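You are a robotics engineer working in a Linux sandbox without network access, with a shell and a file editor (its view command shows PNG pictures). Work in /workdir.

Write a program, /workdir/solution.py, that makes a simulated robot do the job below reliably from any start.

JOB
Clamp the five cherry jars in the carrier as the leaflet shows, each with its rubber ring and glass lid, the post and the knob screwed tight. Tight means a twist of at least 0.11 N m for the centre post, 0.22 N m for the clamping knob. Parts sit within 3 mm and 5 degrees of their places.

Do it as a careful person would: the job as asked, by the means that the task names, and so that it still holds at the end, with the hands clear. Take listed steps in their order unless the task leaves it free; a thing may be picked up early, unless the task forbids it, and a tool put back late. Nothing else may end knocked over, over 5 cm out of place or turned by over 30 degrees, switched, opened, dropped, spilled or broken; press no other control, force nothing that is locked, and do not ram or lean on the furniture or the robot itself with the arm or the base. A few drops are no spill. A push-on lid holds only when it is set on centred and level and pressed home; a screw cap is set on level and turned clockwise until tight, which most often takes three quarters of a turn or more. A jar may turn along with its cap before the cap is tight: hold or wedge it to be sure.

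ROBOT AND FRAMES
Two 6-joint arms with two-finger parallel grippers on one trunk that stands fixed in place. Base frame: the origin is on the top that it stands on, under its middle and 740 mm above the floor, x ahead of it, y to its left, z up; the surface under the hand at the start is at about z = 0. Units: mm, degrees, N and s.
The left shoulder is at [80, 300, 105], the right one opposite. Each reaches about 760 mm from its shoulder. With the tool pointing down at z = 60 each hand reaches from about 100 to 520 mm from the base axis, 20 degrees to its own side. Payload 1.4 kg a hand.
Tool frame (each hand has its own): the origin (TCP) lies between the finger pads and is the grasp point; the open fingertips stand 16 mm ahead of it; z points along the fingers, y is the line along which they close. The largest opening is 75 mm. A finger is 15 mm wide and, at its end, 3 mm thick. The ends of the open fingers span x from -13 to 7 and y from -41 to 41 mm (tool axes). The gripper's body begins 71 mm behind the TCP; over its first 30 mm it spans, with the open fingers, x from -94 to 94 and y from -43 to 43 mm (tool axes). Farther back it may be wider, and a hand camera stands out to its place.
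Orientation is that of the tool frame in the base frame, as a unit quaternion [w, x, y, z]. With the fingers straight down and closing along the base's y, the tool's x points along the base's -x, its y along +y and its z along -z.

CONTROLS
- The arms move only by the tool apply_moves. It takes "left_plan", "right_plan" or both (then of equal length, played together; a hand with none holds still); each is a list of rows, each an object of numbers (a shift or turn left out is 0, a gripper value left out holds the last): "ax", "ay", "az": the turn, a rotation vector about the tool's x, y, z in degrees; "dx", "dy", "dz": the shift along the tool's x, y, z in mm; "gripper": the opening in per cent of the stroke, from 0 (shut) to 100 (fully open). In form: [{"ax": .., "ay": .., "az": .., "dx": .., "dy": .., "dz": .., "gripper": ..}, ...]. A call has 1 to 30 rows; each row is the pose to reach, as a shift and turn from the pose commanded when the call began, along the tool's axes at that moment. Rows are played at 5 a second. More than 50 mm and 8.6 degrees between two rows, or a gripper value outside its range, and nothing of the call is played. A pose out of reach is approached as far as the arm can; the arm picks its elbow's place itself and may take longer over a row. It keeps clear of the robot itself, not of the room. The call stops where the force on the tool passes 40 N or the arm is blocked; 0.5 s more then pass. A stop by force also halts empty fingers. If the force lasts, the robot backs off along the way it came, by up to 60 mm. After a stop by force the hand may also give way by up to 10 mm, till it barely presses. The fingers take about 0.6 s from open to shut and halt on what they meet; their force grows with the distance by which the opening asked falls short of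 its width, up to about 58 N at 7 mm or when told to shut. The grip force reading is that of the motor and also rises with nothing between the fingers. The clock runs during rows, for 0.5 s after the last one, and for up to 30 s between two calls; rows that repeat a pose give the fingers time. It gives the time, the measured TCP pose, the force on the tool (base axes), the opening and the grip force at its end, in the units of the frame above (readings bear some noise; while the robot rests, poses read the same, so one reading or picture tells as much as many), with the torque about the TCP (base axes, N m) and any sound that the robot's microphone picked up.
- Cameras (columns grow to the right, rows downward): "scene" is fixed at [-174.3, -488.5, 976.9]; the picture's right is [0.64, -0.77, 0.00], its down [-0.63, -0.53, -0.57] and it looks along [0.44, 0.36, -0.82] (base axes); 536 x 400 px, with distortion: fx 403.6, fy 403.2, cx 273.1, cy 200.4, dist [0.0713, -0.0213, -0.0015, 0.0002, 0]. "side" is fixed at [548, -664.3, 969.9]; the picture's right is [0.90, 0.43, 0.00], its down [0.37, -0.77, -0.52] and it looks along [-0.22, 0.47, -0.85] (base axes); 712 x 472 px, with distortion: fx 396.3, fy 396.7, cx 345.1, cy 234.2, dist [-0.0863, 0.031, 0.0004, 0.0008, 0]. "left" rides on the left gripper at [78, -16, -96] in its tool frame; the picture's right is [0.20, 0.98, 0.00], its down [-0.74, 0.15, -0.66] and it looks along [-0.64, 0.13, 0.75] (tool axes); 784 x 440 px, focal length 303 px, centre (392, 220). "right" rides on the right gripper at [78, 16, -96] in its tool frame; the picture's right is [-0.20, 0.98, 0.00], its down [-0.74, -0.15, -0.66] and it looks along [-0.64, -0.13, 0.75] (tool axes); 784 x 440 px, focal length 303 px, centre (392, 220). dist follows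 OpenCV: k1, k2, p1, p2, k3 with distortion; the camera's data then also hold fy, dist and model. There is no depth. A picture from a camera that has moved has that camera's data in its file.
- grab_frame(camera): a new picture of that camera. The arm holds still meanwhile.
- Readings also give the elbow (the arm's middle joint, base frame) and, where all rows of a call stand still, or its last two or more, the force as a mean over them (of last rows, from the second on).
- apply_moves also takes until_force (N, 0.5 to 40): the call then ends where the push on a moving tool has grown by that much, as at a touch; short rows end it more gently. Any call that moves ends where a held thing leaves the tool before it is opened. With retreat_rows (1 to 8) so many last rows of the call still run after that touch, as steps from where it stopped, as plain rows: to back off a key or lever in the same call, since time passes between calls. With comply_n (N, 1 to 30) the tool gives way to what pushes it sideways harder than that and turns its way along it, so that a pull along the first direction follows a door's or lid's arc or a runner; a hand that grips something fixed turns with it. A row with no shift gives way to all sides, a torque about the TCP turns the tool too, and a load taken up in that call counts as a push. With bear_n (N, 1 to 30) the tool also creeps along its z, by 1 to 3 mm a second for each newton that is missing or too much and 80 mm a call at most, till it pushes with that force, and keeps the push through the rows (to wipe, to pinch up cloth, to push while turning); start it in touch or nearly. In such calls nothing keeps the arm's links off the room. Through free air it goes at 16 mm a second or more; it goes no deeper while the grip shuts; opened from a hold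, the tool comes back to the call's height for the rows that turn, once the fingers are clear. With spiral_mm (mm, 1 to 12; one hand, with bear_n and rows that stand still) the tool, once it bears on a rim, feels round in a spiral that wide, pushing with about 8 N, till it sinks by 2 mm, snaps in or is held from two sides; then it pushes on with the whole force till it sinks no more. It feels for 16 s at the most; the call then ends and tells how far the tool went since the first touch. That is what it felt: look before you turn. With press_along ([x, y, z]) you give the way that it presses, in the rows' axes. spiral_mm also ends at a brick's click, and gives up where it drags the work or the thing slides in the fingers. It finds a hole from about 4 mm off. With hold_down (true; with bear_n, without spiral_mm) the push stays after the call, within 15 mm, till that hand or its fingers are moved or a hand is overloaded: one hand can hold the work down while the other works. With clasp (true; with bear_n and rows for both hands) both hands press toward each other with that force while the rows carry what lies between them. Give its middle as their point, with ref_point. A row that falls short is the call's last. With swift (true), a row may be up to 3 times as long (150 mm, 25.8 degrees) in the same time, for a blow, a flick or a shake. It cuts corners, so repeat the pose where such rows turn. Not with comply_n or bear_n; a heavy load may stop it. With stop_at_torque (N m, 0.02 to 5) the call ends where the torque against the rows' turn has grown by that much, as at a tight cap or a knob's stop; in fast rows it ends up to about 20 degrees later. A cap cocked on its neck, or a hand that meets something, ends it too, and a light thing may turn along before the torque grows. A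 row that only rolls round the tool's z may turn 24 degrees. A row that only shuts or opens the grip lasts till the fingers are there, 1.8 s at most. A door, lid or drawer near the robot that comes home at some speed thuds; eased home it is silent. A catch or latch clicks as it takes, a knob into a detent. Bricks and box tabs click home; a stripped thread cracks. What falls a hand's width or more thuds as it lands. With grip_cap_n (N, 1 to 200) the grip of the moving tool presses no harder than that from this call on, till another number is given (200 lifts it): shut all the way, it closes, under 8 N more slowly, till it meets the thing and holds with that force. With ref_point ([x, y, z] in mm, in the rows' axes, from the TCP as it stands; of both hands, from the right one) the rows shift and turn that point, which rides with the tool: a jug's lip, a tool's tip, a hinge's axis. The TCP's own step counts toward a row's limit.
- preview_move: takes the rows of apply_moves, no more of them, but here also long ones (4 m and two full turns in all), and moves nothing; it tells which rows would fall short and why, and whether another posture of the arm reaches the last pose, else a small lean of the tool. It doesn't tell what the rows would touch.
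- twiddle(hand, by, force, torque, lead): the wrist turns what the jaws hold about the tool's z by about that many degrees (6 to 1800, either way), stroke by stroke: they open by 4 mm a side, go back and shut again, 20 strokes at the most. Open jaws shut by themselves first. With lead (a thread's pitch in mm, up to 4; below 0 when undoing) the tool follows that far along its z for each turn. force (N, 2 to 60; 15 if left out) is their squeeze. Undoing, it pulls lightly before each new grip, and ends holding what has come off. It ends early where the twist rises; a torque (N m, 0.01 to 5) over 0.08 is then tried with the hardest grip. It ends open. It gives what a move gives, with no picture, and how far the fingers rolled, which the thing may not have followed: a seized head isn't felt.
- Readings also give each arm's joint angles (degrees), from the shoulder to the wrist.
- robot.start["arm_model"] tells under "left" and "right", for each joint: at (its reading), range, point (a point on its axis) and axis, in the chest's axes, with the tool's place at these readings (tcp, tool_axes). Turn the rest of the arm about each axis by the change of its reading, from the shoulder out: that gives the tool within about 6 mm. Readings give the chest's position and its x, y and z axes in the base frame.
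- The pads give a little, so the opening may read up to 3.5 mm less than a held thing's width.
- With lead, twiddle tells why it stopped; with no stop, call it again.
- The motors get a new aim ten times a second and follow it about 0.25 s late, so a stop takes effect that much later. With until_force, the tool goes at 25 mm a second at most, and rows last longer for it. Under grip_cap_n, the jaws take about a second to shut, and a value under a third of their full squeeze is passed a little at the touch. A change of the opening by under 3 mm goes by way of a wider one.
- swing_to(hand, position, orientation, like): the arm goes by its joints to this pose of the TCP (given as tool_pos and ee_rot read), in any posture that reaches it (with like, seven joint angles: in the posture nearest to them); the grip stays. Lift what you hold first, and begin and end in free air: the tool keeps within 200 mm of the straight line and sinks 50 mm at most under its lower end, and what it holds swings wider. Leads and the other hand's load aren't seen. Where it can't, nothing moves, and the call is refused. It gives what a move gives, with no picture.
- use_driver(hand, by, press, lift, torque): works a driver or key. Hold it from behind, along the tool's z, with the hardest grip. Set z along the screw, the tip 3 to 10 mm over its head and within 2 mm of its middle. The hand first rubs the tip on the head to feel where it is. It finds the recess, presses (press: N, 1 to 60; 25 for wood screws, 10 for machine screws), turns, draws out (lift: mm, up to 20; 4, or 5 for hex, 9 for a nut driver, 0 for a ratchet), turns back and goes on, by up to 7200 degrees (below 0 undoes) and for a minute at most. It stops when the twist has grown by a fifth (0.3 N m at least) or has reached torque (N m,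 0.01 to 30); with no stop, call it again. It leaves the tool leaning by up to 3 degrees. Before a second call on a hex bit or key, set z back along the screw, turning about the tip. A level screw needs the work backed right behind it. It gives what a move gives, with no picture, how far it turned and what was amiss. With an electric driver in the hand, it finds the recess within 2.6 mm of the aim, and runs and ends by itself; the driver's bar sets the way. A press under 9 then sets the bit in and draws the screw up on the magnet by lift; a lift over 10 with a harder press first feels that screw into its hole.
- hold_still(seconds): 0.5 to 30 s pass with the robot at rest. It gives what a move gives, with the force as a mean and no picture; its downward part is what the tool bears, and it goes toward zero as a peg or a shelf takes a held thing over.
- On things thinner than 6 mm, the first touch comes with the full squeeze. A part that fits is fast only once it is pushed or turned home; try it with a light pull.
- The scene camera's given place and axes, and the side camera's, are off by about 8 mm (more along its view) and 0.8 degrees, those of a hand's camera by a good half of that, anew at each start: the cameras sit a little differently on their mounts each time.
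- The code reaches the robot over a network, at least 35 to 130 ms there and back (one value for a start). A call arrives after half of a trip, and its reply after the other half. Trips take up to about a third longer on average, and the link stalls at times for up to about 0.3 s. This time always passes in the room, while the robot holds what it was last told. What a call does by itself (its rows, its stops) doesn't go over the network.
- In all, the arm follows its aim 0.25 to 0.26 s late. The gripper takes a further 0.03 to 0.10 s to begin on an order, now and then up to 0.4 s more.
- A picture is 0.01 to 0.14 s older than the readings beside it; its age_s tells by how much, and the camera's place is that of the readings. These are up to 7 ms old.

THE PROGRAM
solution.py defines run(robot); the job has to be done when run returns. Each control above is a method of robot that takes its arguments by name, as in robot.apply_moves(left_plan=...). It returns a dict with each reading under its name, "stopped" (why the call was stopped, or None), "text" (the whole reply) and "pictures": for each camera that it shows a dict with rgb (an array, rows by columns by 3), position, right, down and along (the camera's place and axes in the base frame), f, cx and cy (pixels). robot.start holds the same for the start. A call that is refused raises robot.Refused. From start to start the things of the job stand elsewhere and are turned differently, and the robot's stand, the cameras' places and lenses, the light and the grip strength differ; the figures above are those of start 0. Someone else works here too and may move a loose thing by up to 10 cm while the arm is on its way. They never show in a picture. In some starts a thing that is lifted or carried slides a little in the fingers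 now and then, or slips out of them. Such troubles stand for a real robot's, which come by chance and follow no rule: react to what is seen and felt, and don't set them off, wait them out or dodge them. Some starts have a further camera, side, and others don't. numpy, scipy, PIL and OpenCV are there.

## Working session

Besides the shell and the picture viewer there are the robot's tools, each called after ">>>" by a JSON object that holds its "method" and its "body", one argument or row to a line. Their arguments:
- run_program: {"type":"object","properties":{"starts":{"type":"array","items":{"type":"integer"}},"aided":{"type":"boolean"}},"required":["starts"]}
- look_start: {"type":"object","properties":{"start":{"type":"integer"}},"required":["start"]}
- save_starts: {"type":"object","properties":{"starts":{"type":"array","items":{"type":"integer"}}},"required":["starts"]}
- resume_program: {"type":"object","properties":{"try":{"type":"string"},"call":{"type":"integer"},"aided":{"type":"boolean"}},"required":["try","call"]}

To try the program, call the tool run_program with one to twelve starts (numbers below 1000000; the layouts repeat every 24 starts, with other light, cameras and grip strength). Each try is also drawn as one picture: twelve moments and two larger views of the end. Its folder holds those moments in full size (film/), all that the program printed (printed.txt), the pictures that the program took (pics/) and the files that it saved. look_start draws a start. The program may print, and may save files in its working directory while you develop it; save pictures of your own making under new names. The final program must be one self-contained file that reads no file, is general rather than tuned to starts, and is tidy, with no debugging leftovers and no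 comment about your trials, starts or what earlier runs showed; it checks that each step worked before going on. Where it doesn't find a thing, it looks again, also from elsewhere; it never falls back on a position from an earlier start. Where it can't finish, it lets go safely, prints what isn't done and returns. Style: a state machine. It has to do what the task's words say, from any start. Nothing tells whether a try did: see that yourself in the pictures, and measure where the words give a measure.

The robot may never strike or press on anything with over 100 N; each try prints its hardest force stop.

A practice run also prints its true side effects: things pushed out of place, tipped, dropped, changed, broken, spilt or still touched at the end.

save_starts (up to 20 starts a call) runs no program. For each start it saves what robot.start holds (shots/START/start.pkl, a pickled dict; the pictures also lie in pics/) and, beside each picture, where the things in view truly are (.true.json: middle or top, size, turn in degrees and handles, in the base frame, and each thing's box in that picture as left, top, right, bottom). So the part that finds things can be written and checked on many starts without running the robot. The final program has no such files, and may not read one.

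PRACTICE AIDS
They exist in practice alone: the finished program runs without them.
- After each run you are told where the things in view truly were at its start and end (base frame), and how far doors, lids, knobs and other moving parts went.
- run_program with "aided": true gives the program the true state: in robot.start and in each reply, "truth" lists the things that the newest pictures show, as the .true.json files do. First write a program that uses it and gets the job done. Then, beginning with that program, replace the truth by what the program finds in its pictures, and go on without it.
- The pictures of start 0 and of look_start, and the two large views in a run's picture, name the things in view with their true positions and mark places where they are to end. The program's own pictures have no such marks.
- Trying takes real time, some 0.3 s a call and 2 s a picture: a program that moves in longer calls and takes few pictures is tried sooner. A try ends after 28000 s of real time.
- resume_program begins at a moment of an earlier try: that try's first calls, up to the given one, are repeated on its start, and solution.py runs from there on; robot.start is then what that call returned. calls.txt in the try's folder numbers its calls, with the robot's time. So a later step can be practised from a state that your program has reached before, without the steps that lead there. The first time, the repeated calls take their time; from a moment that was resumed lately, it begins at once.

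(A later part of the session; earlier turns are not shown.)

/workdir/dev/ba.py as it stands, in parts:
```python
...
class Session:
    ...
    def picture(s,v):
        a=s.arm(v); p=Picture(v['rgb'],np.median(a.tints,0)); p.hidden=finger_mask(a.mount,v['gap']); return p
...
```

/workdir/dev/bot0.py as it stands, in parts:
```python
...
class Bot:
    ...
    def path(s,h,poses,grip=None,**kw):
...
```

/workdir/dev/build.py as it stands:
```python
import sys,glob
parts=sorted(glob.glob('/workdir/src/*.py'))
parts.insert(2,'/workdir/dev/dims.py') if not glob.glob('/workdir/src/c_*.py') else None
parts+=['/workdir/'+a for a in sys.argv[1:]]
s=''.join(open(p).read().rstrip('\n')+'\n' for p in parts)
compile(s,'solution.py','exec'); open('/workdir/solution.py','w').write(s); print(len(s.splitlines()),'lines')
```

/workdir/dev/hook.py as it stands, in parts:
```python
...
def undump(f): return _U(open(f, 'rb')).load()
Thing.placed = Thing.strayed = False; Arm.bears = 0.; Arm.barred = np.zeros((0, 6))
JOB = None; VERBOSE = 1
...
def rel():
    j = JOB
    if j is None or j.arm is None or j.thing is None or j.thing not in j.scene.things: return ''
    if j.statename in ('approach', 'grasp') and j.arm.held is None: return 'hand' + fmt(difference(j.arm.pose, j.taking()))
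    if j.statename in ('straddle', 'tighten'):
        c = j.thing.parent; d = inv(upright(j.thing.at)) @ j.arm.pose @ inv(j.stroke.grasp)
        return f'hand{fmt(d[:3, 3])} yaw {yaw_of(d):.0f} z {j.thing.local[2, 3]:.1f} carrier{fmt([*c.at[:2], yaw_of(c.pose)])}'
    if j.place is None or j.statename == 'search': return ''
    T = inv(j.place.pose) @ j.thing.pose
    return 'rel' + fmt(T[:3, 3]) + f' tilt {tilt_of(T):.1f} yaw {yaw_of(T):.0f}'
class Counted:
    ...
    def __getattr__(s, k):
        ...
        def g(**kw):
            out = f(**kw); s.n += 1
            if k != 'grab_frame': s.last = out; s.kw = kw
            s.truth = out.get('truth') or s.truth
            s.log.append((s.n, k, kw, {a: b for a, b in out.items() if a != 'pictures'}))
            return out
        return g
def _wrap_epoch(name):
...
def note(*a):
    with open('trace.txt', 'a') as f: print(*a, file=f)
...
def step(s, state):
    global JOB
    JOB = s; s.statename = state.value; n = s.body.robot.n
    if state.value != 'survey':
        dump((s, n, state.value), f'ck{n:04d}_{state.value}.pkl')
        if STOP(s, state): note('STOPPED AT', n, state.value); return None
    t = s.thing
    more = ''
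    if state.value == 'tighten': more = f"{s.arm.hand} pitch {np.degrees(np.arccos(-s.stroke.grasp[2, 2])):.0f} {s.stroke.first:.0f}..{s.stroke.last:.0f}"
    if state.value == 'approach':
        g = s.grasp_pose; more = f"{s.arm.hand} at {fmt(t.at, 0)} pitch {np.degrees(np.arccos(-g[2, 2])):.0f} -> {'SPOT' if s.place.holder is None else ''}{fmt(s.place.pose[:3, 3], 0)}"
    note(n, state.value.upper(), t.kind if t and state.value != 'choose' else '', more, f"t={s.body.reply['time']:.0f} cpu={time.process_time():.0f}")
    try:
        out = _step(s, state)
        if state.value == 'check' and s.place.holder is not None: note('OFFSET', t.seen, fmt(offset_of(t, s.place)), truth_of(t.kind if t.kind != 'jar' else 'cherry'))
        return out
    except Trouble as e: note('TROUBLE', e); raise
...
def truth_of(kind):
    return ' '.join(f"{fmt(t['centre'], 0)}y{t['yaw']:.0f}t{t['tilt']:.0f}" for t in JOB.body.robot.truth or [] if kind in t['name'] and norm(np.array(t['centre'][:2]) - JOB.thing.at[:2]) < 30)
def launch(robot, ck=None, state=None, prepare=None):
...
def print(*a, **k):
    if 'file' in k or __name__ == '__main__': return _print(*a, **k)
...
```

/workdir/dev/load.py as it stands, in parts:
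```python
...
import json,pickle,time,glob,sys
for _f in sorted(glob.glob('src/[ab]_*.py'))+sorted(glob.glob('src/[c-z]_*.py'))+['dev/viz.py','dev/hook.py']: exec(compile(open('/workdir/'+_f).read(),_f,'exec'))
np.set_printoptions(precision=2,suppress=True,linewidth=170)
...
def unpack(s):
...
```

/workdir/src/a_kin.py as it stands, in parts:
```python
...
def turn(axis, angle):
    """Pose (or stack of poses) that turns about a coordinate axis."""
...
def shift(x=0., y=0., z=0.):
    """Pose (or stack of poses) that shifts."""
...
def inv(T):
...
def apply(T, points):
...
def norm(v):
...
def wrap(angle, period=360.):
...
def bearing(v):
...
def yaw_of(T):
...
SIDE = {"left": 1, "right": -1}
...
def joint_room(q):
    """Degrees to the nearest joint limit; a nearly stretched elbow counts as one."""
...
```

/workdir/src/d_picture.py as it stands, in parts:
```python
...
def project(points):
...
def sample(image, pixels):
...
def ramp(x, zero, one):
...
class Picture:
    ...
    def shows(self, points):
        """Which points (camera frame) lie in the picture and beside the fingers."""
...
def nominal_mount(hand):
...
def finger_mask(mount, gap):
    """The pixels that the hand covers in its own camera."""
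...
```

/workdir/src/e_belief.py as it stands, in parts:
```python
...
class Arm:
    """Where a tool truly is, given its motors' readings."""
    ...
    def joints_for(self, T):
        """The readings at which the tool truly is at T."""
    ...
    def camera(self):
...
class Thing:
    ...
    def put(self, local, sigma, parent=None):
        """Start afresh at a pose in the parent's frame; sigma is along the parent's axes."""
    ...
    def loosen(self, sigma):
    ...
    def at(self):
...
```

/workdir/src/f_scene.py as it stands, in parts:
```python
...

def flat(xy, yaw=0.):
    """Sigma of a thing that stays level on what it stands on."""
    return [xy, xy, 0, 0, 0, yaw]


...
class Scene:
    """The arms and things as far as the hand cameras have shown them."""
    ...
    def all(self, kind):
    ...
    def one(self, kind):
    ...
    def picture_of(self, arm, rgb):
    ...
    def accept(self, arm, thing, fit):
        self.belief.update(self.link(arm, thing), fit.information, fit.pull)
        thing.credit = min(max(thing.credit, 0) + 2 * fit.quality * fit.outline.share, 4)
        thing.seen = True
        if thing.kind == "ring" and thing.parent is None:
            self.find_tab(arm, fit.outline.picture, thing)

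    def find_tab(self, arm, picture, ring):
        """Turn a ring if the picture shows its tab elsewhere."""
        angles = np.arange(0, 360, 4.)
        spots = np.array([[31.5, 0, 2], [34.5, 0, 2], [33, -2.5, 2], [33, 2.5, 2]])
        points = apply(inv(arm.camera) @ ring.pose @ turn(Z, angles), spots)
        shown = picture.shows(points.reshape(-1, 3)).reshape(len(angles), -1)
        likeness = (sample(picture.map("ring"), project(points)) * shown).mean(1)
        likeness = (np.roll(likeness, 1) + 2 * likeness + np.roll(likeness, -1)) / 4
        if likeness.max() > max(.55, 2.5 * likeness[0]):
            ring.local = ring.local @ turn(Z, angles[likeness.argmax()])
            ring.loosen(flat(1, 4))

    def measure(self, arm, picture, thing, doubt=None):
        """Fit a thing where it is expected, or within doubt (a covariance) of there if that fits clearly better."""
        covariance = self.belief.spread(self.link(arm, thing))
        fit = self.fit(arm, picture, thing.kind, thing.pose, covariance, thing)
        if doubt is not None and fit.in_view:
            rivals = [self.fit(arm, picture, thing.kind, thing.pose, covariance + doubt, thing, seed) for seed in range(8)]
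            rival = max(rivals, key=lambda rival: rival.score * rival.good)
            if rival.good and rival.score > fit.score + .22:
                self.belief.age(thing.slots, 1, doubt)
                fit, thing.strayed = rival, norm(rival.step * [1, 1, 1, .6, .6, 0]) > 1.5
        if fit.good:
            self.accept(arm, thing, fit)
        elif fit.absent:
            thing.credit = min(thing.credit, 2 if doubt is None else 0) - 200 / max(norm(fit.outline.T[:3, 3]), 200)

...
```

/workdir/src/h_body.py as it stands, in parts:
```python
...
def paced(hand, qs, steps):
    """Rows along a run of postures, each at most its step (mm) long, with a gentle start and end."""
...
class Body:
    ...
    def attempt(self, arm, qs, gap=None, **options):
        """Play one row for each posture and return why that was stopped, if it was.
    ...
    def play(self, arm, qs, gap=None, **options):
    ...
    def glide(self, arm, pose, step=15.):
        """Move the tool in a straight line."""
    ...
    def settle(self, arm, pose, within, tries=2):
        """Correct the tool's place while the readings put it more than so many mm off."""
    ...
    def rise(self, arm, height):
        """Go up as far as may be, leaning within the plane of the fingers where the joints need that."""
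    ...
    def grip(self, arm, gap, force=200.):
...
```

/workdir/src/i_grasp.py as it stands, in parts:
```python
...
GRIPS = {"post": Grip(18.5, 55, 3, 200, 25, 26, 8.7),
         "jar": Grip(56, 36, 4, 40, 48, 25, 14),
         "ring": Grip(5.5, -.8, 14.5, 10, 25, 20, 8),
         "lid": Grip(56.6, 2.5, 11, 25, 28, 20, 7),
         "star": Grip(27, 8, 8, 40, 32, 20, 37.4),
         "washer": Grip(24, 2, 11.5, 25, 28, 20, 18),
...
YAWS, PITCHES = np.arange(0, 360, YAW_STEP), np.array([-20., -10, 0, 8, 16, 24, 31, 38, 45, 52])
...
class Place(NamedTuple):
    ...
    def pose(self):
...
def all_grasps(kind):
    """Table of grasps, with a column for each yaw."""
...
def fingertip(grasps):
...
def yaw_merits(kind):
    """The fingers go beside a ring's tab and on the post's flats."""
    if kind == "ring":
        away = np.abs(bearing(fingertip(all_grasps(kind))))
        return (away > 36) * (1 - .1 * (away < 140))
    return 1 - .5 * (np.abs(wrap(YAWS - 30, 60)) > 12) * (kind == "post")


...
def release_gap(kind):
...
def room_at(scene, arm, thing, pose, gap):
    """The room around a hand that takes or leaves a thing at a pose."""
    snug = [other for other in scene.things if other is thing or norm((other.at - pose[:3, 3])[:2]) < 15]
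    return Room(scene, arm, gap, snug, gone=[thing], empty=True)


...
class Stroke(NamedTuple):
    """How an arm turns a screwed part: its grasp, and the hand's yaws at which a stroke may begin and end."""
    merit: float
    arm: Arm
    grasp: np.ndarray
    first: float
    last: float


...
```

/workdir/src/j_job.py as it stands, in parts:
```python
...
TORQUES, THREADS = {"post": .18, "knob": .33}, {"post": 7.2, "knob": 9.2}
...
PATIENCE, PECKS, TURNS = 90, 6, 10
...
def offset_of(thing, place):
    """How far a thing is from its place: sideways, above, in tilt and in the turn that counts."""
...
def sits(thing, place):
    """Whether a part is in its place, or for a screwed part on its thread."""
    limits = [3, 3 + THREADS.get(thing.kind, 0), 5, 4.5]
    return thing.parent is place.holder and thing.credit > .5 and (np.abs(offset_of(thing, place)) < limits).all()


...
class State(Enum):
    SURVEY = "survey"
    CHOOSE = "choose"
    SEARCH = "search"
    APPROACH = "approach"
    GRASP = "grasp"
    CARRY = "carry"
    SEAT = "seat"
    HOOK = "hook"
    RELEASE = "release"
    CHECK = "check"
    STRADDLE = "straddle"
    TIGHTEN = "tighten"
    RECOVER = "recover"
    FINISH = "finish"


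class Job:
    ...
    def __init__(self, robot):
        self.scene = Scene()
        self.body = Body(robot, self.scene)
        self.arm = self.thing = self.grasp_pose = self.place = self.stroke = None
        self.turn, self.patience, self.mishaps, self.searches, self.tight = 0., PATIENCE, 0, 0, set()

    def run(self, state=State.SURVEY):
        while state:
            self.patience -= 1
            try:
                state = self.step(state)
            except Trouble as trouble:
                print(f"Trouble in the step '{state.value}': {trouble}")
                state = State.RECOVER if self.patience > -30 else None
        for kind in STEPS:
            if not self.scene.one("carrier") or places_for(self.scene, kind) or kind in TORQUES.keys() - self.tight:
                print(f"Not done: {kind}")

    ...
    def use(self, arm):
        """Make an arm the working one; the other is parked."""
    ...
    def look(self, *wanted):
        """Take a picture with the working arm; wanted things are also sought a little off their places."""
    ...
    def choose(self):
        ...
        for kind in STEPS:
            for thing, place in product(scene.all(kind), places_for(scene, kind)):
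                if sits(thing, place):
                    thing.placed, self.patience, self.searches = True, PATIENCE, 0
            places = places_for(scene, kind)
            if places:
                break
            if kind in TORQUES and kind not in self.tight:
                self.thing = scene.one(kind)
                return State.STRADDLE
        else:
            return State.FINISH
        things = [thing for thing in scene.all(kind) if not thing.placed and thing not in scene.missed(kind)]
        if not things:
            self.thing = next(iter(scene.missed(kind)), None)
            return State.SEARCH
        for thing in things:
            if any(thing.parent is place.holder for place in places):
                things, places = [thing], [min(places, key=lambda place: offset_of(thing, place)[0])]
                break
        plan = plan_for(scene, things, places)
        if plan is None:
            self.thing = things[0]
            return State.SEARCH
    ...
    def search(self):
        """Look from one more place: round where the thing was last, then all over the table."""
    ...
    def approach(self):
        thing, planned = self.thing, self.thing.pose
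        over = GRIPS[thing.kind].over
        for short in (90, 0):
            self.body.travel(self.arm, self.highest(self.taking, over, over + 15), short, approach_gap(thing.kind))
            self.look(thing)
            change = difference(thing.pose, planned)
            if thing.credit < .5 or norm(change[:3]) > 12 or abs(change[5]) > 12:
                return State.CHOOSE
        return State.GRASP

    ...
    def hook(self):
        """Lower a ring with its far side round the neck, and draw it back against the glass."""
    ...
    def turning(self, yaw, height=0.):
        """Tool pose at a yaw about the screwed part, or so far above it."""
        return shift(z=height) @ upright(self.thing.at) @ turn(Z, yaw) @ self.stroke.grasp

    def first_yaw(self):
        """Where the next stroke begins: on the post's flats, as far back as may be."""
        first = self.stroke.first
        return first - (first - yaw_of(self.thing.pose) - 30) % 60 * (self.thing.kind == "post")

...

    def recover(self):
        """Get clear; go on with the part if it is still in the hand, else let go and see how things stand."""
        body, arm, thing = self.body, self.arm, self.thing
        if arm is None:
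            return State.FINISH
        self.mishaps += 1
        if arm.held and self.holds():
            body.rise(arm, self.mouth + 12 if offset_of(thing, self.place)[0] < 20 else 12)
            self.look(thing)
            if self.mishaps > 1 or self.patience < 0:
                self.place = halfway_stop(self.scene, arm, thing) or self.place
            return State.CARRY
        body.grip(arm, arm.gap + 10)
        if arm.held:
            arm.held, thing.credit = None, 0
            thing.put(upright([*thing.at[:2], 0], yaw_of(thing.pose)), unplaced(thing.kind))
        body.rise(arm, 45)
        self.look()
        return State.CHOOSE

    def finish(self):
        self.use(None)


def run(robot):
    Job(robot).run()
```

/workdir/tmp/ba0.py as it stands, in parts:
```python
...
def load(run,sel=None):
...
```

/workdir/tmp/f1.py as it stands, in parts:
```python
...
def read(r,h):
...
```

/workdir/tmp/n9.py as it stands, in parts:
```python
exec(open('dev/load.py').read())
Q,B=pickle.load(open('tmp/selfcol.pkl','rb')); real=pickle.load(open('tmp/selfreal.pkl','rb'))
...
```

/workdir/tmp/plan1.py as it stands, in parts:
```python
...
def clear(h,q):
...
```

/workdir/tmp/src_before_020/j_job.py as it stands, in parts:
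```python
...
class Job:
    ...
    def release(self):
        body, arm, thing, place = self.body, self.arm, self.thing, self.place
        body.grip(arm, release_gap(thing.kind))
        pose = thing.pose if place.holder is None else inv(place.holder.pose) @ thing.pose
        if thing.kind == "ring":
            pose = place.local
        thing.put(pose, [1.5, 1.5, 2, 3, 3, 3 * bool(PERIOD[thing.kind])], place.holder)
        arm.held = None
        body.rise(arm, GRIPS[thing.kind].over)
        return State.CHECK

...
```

View /workdir/tmp/a.png

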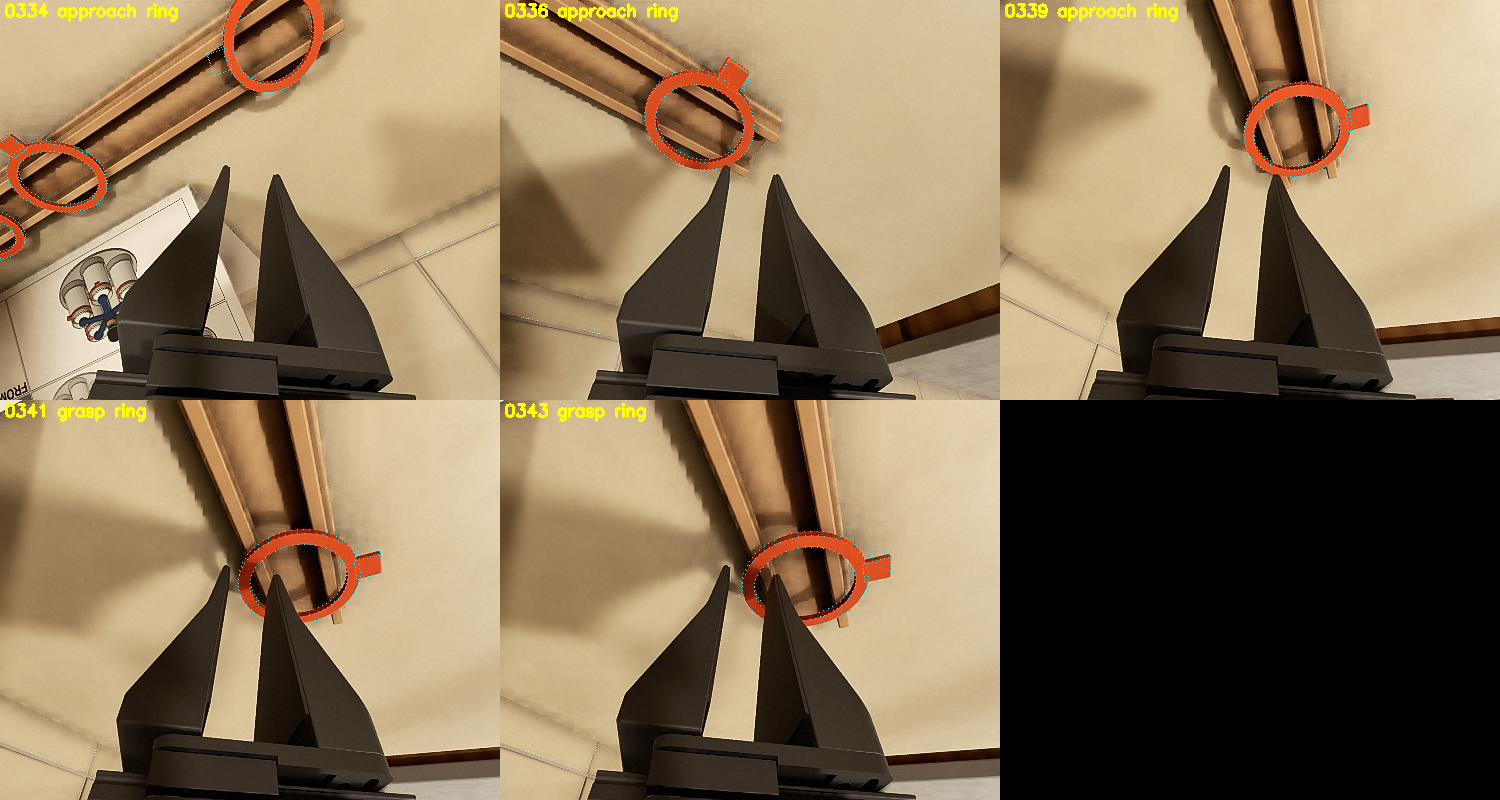

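```bash
cd /workdir && python - <<'E'
p='src/f_scene.py'; s=open(p).read()
a=s.index('    def find_tab('); b=s.index('    def measure(')
s=s[:a]+'''    def find_tab(self, arm, picture, ring):
        """Turn a ring to where the picture shows its tab; in the hand it can have turned only a little."""
        angles = np.arange(-25., 26) if ring is arm.held else np.arange(-180., 180)
        points = apply(inv(arm.camera) @ ring.pose @ turn(Z, angles), TAB_SPOTS[:, :3])
        shown = picture.shows(points.reshape(-1, 3)).reshape(len(angles), -1).all(1)
        red, blue = (sample(colour, project(points)) for colour in picture.colour[:2])
        wall = np.percentile(red[:, -1], 60)
        scores = ramp(red, .6 * wall, .9 * wall) * ramp(blue, -.1, -.28) @ TAB_SPOTS[:, 3] * shown
        best = angles[scores.argmax()]
        if scores.max() > max(.65, scores[np.abs(wrap(angles - best)) > 25].max(initial=0) + .25):
            angle = best + np.average(wrap(angles - best), weights=np.maximum(scores - .75 * scores.max(), 0))
            if abs(angle) > 2.5:
                ring.local = ring.local @ turn(Z, angle)
                ring.loosen(flat(0, 2))

'''+s[b:]
s=s.replace('''        if thing.kind == "ring" and thing.parent is None:
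''','''        if thing.kind == "ring" and not thing.placed:
''')
s=s.replace('''

def flat(xy, yaw=0.):''','''# Spots on a ring's tab, beside and beyond it, and last on the ring's wall, with their weights.
TAB_SPOTS = np.array([[x, y, 1.5, 1 / 9] for x in (31, 33, 35) for y in (-4, 0, 4)]
                     + [[x, y, 1.5, -1 / 6] for x, y in ((32, -8), (35, -8), (32, 8), (35, 8), (42, -3), (42, 3))]
                     + [[25.75, 0, 3, 0]])


def flat(xy, yaw=0.):''',1)
open(p,'w').write(s)
E
cat > tmp/t2.py <<'E'
exec(open('dev/load.py').read())
import inspect
src=open('src/f_scene.py').read(); a=src.index('    def find_tab('); b=src.index('    def measure(')
code=src[a:b].replace("        if scores.max() >","        LOG.append([ring,scores.max(),scores[np.abs(wrap(angles - best)) > 25].max(initial=0),None,wall])\n        if scores.max() >").replace("            if abs(angle) > 2.5","            LOG[-1][3]=angle\n            if abs(angle) > 2.5")
import textwrap; exec(textwrap.dedent(code)); Scene.find_tab=find_tab
for run in sys.argv[1:]:
  out=[]
  for f in sorted(glob.glob(f'runs/020_start{run}/look*.pkl')):
    if not 280<int(f[-8:-4])<440: continue
    sc,h,s,tag=undump(f)[:4]
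    if 'ring' not in tag: continue
    arm=sc.arms[h]; pic=sc.picture_of(arm,unpack(s)); LOG=[]
    for t in sc.all('ring'):
        if norm(t.at-arm.camera[:3,3])<260 and not t.placed: sc.measure(arm,pic,t)
    out.append(f[-7:-4]+tag[0]+':'+','.join(('H' if r is arm.held else 'J' if r.parent else '')+(f'{a:.0f}' if a is not None else '?')+f'({m*10:.0f}/{o*10:.0f})' for r,m,o,a,w in LOG))
  print(run,' '.join(out),flush=True)
E
(timeout 500 python tmp/t2.py 28 31 34 > tmp/o0.txt & timeout 500 python tmp/t2.py 32 29 25 > tmp/o1.txt; wait); cat tmp/o0.txt tmp/o1.txt
```

```text
28 283a: 285a:0(10/1) 287a:0(10/0),?(1/0) 289g:0(10/0),?(1/0) 291g:0(10/0),?(1/0) 294g:H1(10/-0),?(1/1) 296c:H0(10/0),0(10/6) 298c:H1(10/0) 300c:H1(10/0) 302h:H1(10/0) 307c:J1(10/0) 309a:-0(10/2),0(10/2),?(nan/nan),?(2/0) 311a:?(2/1),?(nan/nan),-0(10/3) 313g:?(0/0),?(nan/nan),-0(10/3) 315g:?(0/0),?(nan/nan),-0(10/4) 319g:H-0(10/0) 321c:H-0(9/0) 323c:H0(10/0) 325c:H-0(10/0) 327h:H-0(10/0) 332c:J-0(10/0) 334a:-0(10/3),?(2/0) 336a:-86(10/2) 337a:-0(10/1) 339a:-0(10/2) 341g:-0(10/1) 343g:-0(10/1) 348r: 349a: 350a: 352a: 354a: 356a: 358g:-73(10/1),0(10/0) 360g:1(10/1),0(10/0) 365g:?(2/0),H0(10/0) 367c:1(10/6),H0(10/0) 369c:H0(10/0) 371c:H0(10/0) 373h:H0(10/0) 378c:J-0(10/0) 380a:?(2/2) 382a:0(10/1) 384g:1(9/0) 386g:1(8/0) 389g:H-0(10/0) 392c:H5(7/-0) 394c:H5(10/0) 396c:H5(10/0) 398h:H0(10/-0) 403c:J-0(10/0) 405s: 407s: 409a:-0(10/1) 411a:-0(10/0) 413g:-0(10/0) 415g:-0(10/0) 420g:H-0(10/0) 422c:H-1(9/0) 424c:H-1(9/0) 426c:H-1(9/0) 430s:H-1(9/0) 433c:-1(10/0) 434a:-1(10/0) 436a:-0(10/0) 438g:-0(10/0)
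31 309a:?(3/2),39(10/5),?(3/3) 311a:79(8/0),-1(10/6) 313g:?(6/0),-1(8/4),?(nan/nan) 315g:?(6/0),-1(8/4),?(6/3) 320g:H-2(8/0),?(nan/nan) 322c:H-0(10/0) 324c:H-1(10/0) 326c:H-1(10/0) 328h:H0(10/0) 333c:J1(10/0) 335a:-1(10/1),-1(10/2) 337a:-0(10/2) 339g:0(10/5),-0(10/1) 341g:0(10/6),-0(9/0) 344g:0(10/4),H-0(10/0) 346c:H1(10/0) 348c:H0(10/0) 350c:H-0(9/0) 352h:H1(8/1) 357c:J1(10/2) 359a:?(4/1),0(10/1),?(0/0) 361a:0(10/2),?(5/3) 362a:0(10/2),?(5/3) 364a:?(nan/nan),79(10/2) 365a:?(nan/nan),-0(10/2) 367a:?(1/0),-0(10/3) 369g:?(1/0),-0(10/1) 371g:?(2/0),-0(10/1) 375g:?(1/0),H-0(10/0) 378c:H-0(10/0) 380c:H-0(10/0) 382c:H-0(10/0) 384h:H-0(10/0) 389c:J-1(10/0) 390a:J-1(10/0) 392a:J-0(9/1) 394g:J1(9/2) 396g:J2(9/0) 401r:J-1(10/1) 402a:J-1(9/1) 404a:J-0(10/1) 406g:J1(8/2) 408g:J2(9/0) 413r:J-0(8/2) 414a:J-1(9/2) 416a:J-1(10/1) 418g:J2(8/1) 420g:J2(9/1) 425r:J-1(10/3) 426a:J-1(9/3) 428a:J-1(10/1) 430g:J1(9/2) 432g:J1(9/0) 438r:J-2(9/1) 439a:J-1(10/2)
34 286a:?(2/1) 288a:-2(10/1),?(3/1) 290g:-0(10/0),?(2/1) 292g:-0(10/1),?(2/1) 295g:H?(0/0),?(3/2) 298c:H?(0/0) 300c:H?(0/0) 302c:H?(0/0) 304h:H?(0/0) 309c:J?(0/0) 312a:-0(10/1) 314a:82(10/2),?(0/0) 317a:?(0/0),?(2/1) 319a:-93(10/0),-0(10/2),-1(10/3) 322a: 325a: 327a:-0(10/0),?(1/0),?(nan/nan) 329g:-0(10/0),-2(10/2) 331g:-0(10/0),-2(10/2) 335g:H-1(10/0),?(1/1) 337c:H0(10/0) 339c:H-1(8/0) 341c:H-1(10/0) 343h:H-0(10/0) 348c:J-2(10/0) 351a:0(10/2) 353a:-1(10/3),0(10/2) 355g:-1(10/5),-0(10/1) 357g:-1(10/6),0(10/1) 362g:-1(10/7),H-0(10/0) 364c:-1(9/6),H-1(10/0) 366c:H-1(10/0) 368c:H-1(10/0) 371s:H-1(10/0) 374c:1(10/0) 377a:?(0/0),?(nan/nan) 379a:-0(10/0),?(nan/nan),1(10/0) 381g:-0(10/1),1(10/0) 383g:0(10/2),1(10/0) 386g:0(10/0),H1(10/0) 388c:H-4(10/0) 390c:H-4(10/0) 392c:H-4(10/0) 394h:H-4(10/0) 399c:J0(10/0) 402a:-1(10/3) 404a:0(10/1),-1(10/2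) 406g:0(10/1),-1(10/2) 408g:1(10/1),-1(10/2) 411g:?(10/8),H-0(10/0) 413c:0(9/6),H-1(10/0) 415c:H-1(10/0) 417c:H-1(10/0) 421s:H-1(10/0) 424c:1(10/0) 427a:?(0/0),?(nan/nan) 429a:0(10/0) 431g:-0(10/2) 433g:-0(10/1),0(10/0) 436g:-0(10/0),H1(10/0) 438c:H0(10/0)
32 324a:-0(10/2),-0(10/1) 326a:?(0/0),?(nan/nan),-0(10/1) 328g:?(0/0),?(nan/nan),-0(10/2) 330g:?(0/0),?(nan/nan),-0(10/2) 334g:?(nan/nan),H-0(10/0) 336c:H-1(10/0) 338c:H-2(10/0) 340c:H-2(10/0) 342h:H-2(10/0) 347c:J0(10/0) 349a:0(10/1) 351a:0(10/1) 353g:0(10/1) 355g:0(10/1) 359g:H0(10/0) 361c:H-1(10/0) 363c:H-1(10/0) 365c:H-1(10/0) 367h:H-1(10/0) 372c:J0(10/0) 374a: 376a:-43(10/1),?(2/1) 377a:0(10/1),?(2/1) 379a:?(3/1),0(10/2),2(10/3) 381g:?(1/1),0(10/2),?(5/1) 383g:?(1/1),0(10/3),1(7/1) 387g:-9(10/1),0(10/2),H?(0/0) 389c:H?(-0/-0) 391c:H?(-0/-0) 393c:H?(-0/-0) 395h:H?(-0/-0) 400c:J?(0/0) 402a:?(0/0) 404a:0(10/1) 406g:0(10/0) 408g:-0(10/0) 413g:H-1(10/0) 416c:H-1(10/0) 418c:H-0(10/0) 420c:H6(10/0) 422h:H6(10/0) 427c:J1(10/2) 428a:J1(10/1) 430a:J?(0/0) 432g:J?(0/0) 434g:J?(0/0)
29 282a:?(5/0),-0(10/2) 284g:?(5/2),0(10/3) 286g:?(5/2),-0(10/3) 289g:H0(10/0) 291c:H0(10/0) 293c:H0(10/0) 295c:H0(10/0) 297h:H0(10/0) 302c:J-0(10/0) 305a:-0(10/2) 307a:-1(10/3),-1(10/1) 309g:-1(10/2),-2(10/3) 311g:-0(10/2),-1(10/3) 316g:H0(10/0),?(10/8) 318c:H0(10/0) 320c:H1(10/0) 322c:H1(10/0) 324h:H1(10/0) 329c:J-1(10/1) 332a: 334a:-79(10/1),?(nan/nan) 335a:0(10/1),?(nan/nan) 337a:-0(10/2),?(1/0) 339g:-0(10/2),?(1/0) 341g:1(10/1),?(0/0) 344g:H0(10/0),?(0/0) 347c:H-1(10/0) 349c:H-0(10/0) 351c:H-0(10/0) 353h:H0(10/0) 358c:J-0(10/0) 360a: 362a:0(10/0) 364g:0(10/0) 366g:1(8/0) 369g:?(0/0),H0(10/0) 371c:H-0(10/0) 373c:H-0(10/0) 375c:H-0(10/0) 377h:H-0(10/0) 382c:J0(10/0) 384a:0(10/0) 386a:-0(10/1) 388g:-0(10/1) 390g:-0(10/1) 394g:H-0(10/0) 396c: 398c:H0(10/0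) 400c:H0(10/0) 404s:H1(10/0) 407c:1(10/0) 411a:2(9/0) 413a:2(8/0) 415g:?(0/0) 417g:?(1/0) 421g:H?(-0/-0) 424c:H?(-0/-0) 426c:H?(-0/-0) 428c:H?(-0/-0) 430h:H?(-0/-0) 435c:J?(0/0)
25 306a:0(10/1),0(10/2) 308a:?(nan/nan),-0(10/1),-1(10/2) 310g:?(1/0),-0(10/1),-1(10/0) 312g:?(1/0),-0(10/1) 316g:H-1(10/0),0(10/4) 318c:H-1(10/0) 320c:H-2(9/0) 322c:H-2(10/0) 324h:H-2(10/0) 329c:J-2(10/0) 331a:0(10/1),0(10/2) 333a:0(10/1),?(6/3),?(2/2) 335g:0(10/2),-1(7/1),?(1/0) 337g:-0(10/3),-0(9/1),?(1/0) 341g:-0(10/1),H?(-0/-0),-0(9/1) 344c:H?(0/0) 346c:H?(0/0) 348c:H?(0/0) 350h:H?(0/0) 355c:J?(0/0) 357a:?(nan/nan) 359a:-0(10/1) 361g:-1(9/2) 363g:-1(9/2) 366g:H-1(9/0) 368c:H0(10/0) 370c:H0(10/0) 372c:H0(10/0) 374h:H0(10/0) 379c:J1(10/0) 381a:?(2/0) 383a:-0(10/1) 385g:0(10/2) 387g:0(10/1) 390g:H0(10/0),?(5/5) 392c:H-0(10/0) 394c:H0(10/0) 396c:H0(10/0) 398h:H0(10/0) 403c:J-0(10/0) 405a:-31(10/0) 406a:-0(10/0) 408a:?(3/1) 410g:?(2/1) 412g:?(2/1) 415g:H?(-0/-0) 418c:H?(0/0) 420c:H?(-0/-0) 422c:H?(-0/-0) 424h:H?(-0/-0) 429c:J?(0/0)src/d_picture.py:27: RuntimeWarning: divide by zero encountered in divide
  return np.clip((x - zero) / (one - zero), 0, 1)
src/d_picture.py:27: RuntimeWarning: invalid value encountered in divide
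  return np.clip((x - zero) / (one - zero), 0, 1)
src/d_picture.py:27: RuntimeWarning: divide by zero encountered in divide
  return np.clip((x - zero) / (one - zero), 0, 1)
src/d_picture.py:27: RuntimeWarning: invalid value encountered in divide
  return np.clip((x - zero) / (one - zero), 0, 1)
```

```bash
cd /workdir && sed -i 's/wall = np.percentile(red\[:, -1\], 60)/wall = max(np.percentile(red[:, -1], 70), .75)/' src/f_scene.py && cat > tmp/t3.py <<'E'
exec(open('dev/load.py').read())
import re
for run in sorted(glob.glob('runs/020*')):
    L=open(run+'/trace.txt').read().split('\n') if os.path.exists(run+'/trace.txt') else []; out=[]
    for i,l in enumerate(L):
        if re.match(r'\d+ CHECK ring',l):
            j=next((j for j in range(i,min(i+6,len(L))) if 'CHOOSE' in L[j]),None)
            if j is None or not L[j-1].startswith('OFFSET'): continue
            n=int(L[j].split()[0]); job=undump(f'{run}/ck{n:04d}_choose.pkl')[0]; m=re.search(r'y(-?\d+)t(\d+)',L[j-1])
            out.append(f"{n}: err {wrap(yaw_of(job.thing.pose)-int(m[1])):.0f} off {offset_of(job.thing,job.place)[3]:.0f}" if m else f'{n}: -')
    print(run[-2:],' | '.join(out))
E
timeout 300 python tmp/t3.py
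```

```text
24 
25 329: err 1 off 1 | 355: err 0 off 1 | 379: err -0 off 1 | 403: err 1 off 1 | 429: err 0 off 2
26 
28 307: err -1 off 0 | 332: err 0 off 1 | 378: err -0 off 0 | 403: err -0 off 1 | 456: err 0 off 4
29 302: err 0 off 0 | 329: err 2 off 2 | 358: err -0 off 1 | 382: err -0 off 2 | 435: err -0 off 1
31 333: err -1 off 1 | 357: err -0 off 0 | 389: err -0 off 6 | 594: err 0 off 9
32 347: err -0 off 2 | 372: err 1 off 1 | 400: err -8 off 1 | 427: err 0 off 5 | 477: err 1 off 2
34 309: err 0 off 1 | 348: err -1 off 1 | 399: err 1 off 4 | 449: err -0 off 0 | 500: err 0 off 0
```

```bash
cd /workdir && cat > tmp/t4.py <<'E'
exec(open('dev/load.py').read())
G=all_grasps('ring')
for hand in SIDE:
    m=nominal_mount(hand); mask=finger_mask(m,5.)
    P=apply(inv(G),TAB_SPOTS[:-1,:3]); px=np.round(project(apply(inv(m),P))).astype(int)
    hid=mask[np.clip(px[...,1],0,439),np.clip(px[...,0],0,783)].any(-1)
    for r in (2,4,6,12,14,16): print(hand,PITCHES[r%10],''.join('X' if h else '.' for h in hid[r]))
tab=apply(inv(G),np.array([[33.,0,0]]))[...,0,:]
prox=(tab[...,0]<-5)&(np.abs(tab[...,1])<50)
for r in (2,4,6,12,14,16): print('proxy',PITCHES[r%10],''.join('X' if h else '.' for h in prox[r]))
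for r in (2,12): print('finge',PITCHES[r%10],''.join('X' if h<36 else '.' for h in np.abs(bearing(fingertip(G)))[r]))
E
timeout 100 python tmp/t4.py
```

```text
left 0.0 X.................................XXXXXXXXXXXXXXXX
left 16.0 ..................................XXXXXXXXXXXXXXXX
left 31.0 .................................XXXXXXXXXXXXXXX..
left 0.0 XXXXXXXXXXXXXXXXX.............................XXXX
left 16.0 XXXXXXXXXXXXXXXXX..............................XXX
left 31.0 XXXXXXXXXXXXXXXXXX...............................X
right 0.0 XXXXX.............................XXXXXXXXXXXXXXXX
right 16.0 XXXX..............................XXXXXXXXXXXXXXXX
right 31.0 XX...............................XXXXXXXXXXXXXXXXX
right 0.0 XXXXXXXXXXXXXXXXX.................................
right 16.0 .XXXXXXXXXXXXXXXX.................................
right 31.0 ...XXXXXXXXXXXXXXX................................
proxy 0.0 XXXXXXX................................XXXXXXXXXXX
proxy 16.0 XXXXXXX.................................XXXXXXXXXX
proxy 31.0 XXXXXXX.................................XXXXXXXXXX
proxy 0.0 XXXXXXXXXXXX................................XXXXXX
proxy 16.0 XXXXXXXXXXX.................................XXXXXX
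proxy 31.0 XXXXXXXXXXX.................................XXXXXX
finge 0.0 .................................XXXXXXXXXX.......
finge 0.0 ........XXXXXXXXXX................................
```

```bash
cd /workdir && python - <<'E'
p='src/i_grasp.py'; s=open(p).read()
s=s.replace('''    """The fingers go beside a ring's tab and on the post's flats."""
    if kind == "ring":
        away = np.abs(bearing(fingertip(all_grasps(kind))))
        return (away > 36) * (1 - .1 * (away < 140))
''','''    """The fingers go on the post's flats, and well away from a ring's tab, which should stay in view."""
    if kind == "ring":
        away = np.abs(bearing(fingertip(all_grasps(kind))))
        hidden = (apply(inv(all_grasps(kind)), TAB_SPOTS[:, :3])[..., 0].mean(-1) < 0) & (away < 165)
        return (away > 36) * (1 - .1 * (away < 140)) * (1 - .2 * hidden)
''')
s=s.replace('''    snug = [other for other in scene.things if other is thing or norm((other.at - pose[:3, 3])[:2]) < 15]
''','''    snug = [other for other in scene.things
            if other is thing or other.parent is not thing and norm((other.at - pose[:3, 3])[:2]) < 15]
''')
s=s.replace('''    """How an arm turns a screwed part: its grasp''','''    """How an arm turns a part on the spot: its grasp''')
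open(p,'w').write(s)

p='src/j_job.py'; s=open(p).read()
s=s.replace('''    limits = [3, 3 + THREADS.get(thing.kind, 0), 5, 4.5]
''','''    limits = [3, 3 + THREADS.get(thing.kind, 0), 5, 180 if thing.kind == "ring" else 4.5]
''')
s=s.replace('''    TIGHTEN = "tighten"
''','''    TIGHTEN = "tighten"
    TWIST = "twist"
''')
s=s.replace('''                state = State.RECOVER if self.patience > -30 else None
''','''                state = None if state is State.FINISH else State.RECOVER if self.patience > -30 else State.FINISH
''')
s=s.replace('''                self.thing = scene.one(kind)
                return State.STRADDLE
''','''                self.thing = scene.one(kind)
                return State.STRADDLE
            for ring in scene.all("ring") * (kind == "ring"):
                if abs(yaw_of(ring.local)) > 3.5 and self.twisted.count(ring) < 3 and ring.parent:
                    self.twisted.append(ring)
                    self.thing = ring.parent
                    return State.STRADDLE
''')
s=s.replace('''        self.turn, self.patience, self.mishaps, self.searches, self.tight = 0., PATIENCE, 0, 0, set()
''','''        self.turn, self.patience, self.mishaps, self.searches = 0., PATIENCE, 0, 0
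        self.tight, self.twisted = set(), []
''')
s=s.replace('''        """Tool pose at a yaw about the screwed part, or so far above it."""''','''        """Tool pose at a yaw about the part that is turned, or so far above it."""''')
s=s.replace('''        """Where the next stroke begins: on the post's flats, as far back as may be."""
        first = self.stroke.first
''','''        """Where the next stroke begins: as far back as may be, on the post's flats, or midway for a jar."""
        first = self.stroke.first
        if self.thing.kind == "jar":
            return (first + self.stroke.last) / 2
''')
s=s.replace('''        self.look(thing)
        return State.TIGHTEN

    def swing(self, start, end, press, step):
        """Rows that take the hand round the screwed part."""''','''        self.look(thing)
        return State.TIGHTEN if thing.kind in TORQUES else State.TWIST

    def swing(self, start, end, press, step):
        """Rows that take the hand round the part."""''')
s=s.replace('''    def recover(self):''','''    def twist(self):
        """Turn a jar in its pocket till its ring's tab points outward."""
        body, arm, ring, yaw = self.body, self.arm, self.twisted[-1], self.first_yaw()
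        body.glide(arm, self.turning(yaw))
        body.settle(arm, self.turning(yaw), 1.3)
        body.grip(arm, 0, 20)
        before = yaw_of(arm.pose @ inv(self.stroke.grasp))
        body.play(arm, self.swing(yaw, np.clip(yaw - yaw_of(ring.local), self.stroke.last, self.stroke.first), 0, 15))
        ring.local = turn(Z, yaw_of(arm.pose @ inv(self.stroke.grasp)) - before) @ ring.local
        ring.loosen(flat(.3, 2))
        body.grip(arm, release_gap("jar"))
        body.rise(arm, GRIPS["jar"].over)
        self.look(ring)
        return State.CHOOSE

    def recover(self):''')
s=s.replace('''    def finish(self):
        self.use(None)
''','''    def finish(self):
        """Set down what is still held, and leave the hands clear."""
        body, arm = self.body, self.arm
        if arm and arm.held:
            way = arm.joints_for(shift(z=np.linspace(0, -arm.held.at[2] - 5, 20)) @ arm.pose)
            body.attempt(arm, paced(arm.hand, np.vstack([arm.q, way[joint_room(way) > 0]]), 5), until_force=10)
            body.grip(arm, arm.gap + 10)
            arm.held.put(arm.held.pose, flat(5))
            arm.held = None
            body.rise(arm, 60)
        self.use(None)
''')
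open(p,'w').write(s)
p='src/f_scene.py'; s=open(p).read()
s=s.replace('''        if thing.kind == "ring" and not thing.placed:
''','''        if thing.kind == "ring":
''')
open(p,'w').write(s)
p='dev/hook.py'; s=open(p).read()
s=s.replace("Arm.bears = 0.;","Job.twisted = []; Arm.bears = 0.;")
s=s.replace("if j.statename in ('straddle', 'tighten'):","if j.statename in ('straddle', 'tighten', 'twist'):\n        if j.stroke is None: return ''")
s=s.replace("if state.value == 'tighten': more","if state.value in ('tighten', 'twist'): more")
s=s.replace("        return out\n    except Trouble","        if state.value == 'twist': note('OFFSET twist', round(yaw_of(s.twisted[-1].local)), round(yaw_of(s.twisted[-1].pose)), truth_of('ring'))\n        return out\n    except Trouble")
open(p,'w').write(s)
E
cat > dev/x2.py <<'E'
def run(robot): launch(robot, ck='020_start28/ck0671_choose.pkl')
E
python dev/build.py dev/hook.py dev/x2.py; ls runs/020_start28 | grep -E "ck06[6-9]"; sed -n 668,674p runs/020_start28/calls.txt | cut -c1-150
```

```text
2159 lines
ck0668_release.pkl
ck0670_check.pkl
ck0671_approach.pkl
ck0671_choose.pkl
ck0675_grasp.pkl
ck0682_carry.pkl
ck0688_seat.pkl
668 1361.5 s apply_moves
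669 1362.6 s apply_moves
670 1364.6 s apply_moves
671 1364.8 s grab_frame
672 1368.1 s apply_moves
673 1368.3 s grab_frame
674 1371.3 s apply_moves
```

```bash
cd /workdir && python - <<'E'
p='src/j_job.py'; s=open(p).read()
s=s.replace('''            for ring in scene.all("ring") * (kind == "ring"):
                if abs(yaw_of(ring.local)) > 3.5 and self.twisted.count(ring) < 3 and ring.parent:
                    self.twisted.append(ring)
                    self.thing = ring.parent
                    return State.STRADDLE
''','''            if kind == "ring" and not any(lid.placed for lid in scene.all("lid")):
                for ring in scene.all(kind):
                    if ring.placed and abs(yaw_of(ring.local)) > 3.5 and self.twisted.count(ring) < 3:
                        self.twisted.append(ring)
                        self.thing = ring.parent
                        return State.STRADDLE
''')
open(p,'w').write(s)
E
python dev/build.py dev/hook.py dev/x2.py
```

```text
2160 lines
```

>>> {"method": "resume_program", "body": {
  "try": "020_start28",
  "call": 671,
  "aided": true
}}

```text
start 28: the program ran to its end; ended at 1697 s after 174 calls; force stops 0; side effects: none; picture: runs/024_start28/film.png
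truly, at the start (base frame, mm): jar carrier middle [325.0, 0.0, 11.0], turned -90.0 degrees; cherry jar middle [263.0, 218.0, 38.0], turned -119.0 degrees; rubber ring middle [475.0, 405.0, 18.0], turned -180.0 degrees; glass lid middle [117.0, 29.0, 7.0], turned 58.0 degrees; cherry jar middle [185.0, 449.0, 38.0], turned -11.0 degrees; rubber ring middle [475.0, 325.0, 18.0], turned -180.0 degrees; glass lid middle [219.0, -182.0, 7.0], turned -136.0 degrees; cherry jar middle [302.0, 527.0, 38.0], turned -165.0 degrees; rubber ring middle [475.0, 245.0, 18.0], turned -180.0 degrees; glass lid middle [323.0, -362.0, 7.0], turned 61.0 degrees; cherry jar middle [154.0, -62.0, 38.0], turned 79.0 degrees; rubber ring middle [475.0, 165.0, 18.0], turned -180.0 degrees; glass lid middle [216.0, -471.0, 7.0], turned 70.0 degrees; cherry jar middle [365.0, 231.0, 38.0], turned 7.0 degrees; rubber ring middle [475.0, 85.0, 18.0], turned -180.0 degrees; glass lid middle [367.0, -243.0, 7.0], turned -35.0 degrees
truly, at the end (base frame, mm): jar carrier middle [325.0, 0.0, 11.0], turned -90.0 degrees; cherry jar middle [271.0, 39.0, 45.0], turned -141.0 degrees; rubber ring middle [277.0, -40.0, 75.0], turned -26.0 degrees; glass lid middle [344.0, 61.0, 83.0], turned -133.0 degrees; cherry jar middle [390.0, 0.0, 46.0], turned -112.0 degrees; rubber ring middle [343.0, -61.0, 75.0], turned 121.0 degrees; glass lid middle [272.0, 37.0, 83.0], turned -35.0 degrees; cherry jar middle [345.0, 62.0, 46.0], turned -28.0 degrees; rubber ring middle [342.0, 65.0, 75.0], turned 137.0 degrees; glass lid middle [389.0, 0.0, 83.0], turned 54.0 degrees; cherry jar middle [346.0, -64.0, 46.0], turned -157.0 degrees; rubber ring middle [276.0, 36.0, 75.0], turned -22.0 degrees; glass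 lid middle [346.0, -64.0, 83.0], turned 142.0 degrees; cherry jar middle [272.0, -38.0, 45.0], turned -15.0 degrees; rubber ring middle [390.0, -6.0, 75.0], turned -101.0 degrees; glass lid middle [272.0, -38.0, 83.0], turned -42.0 degrees
```

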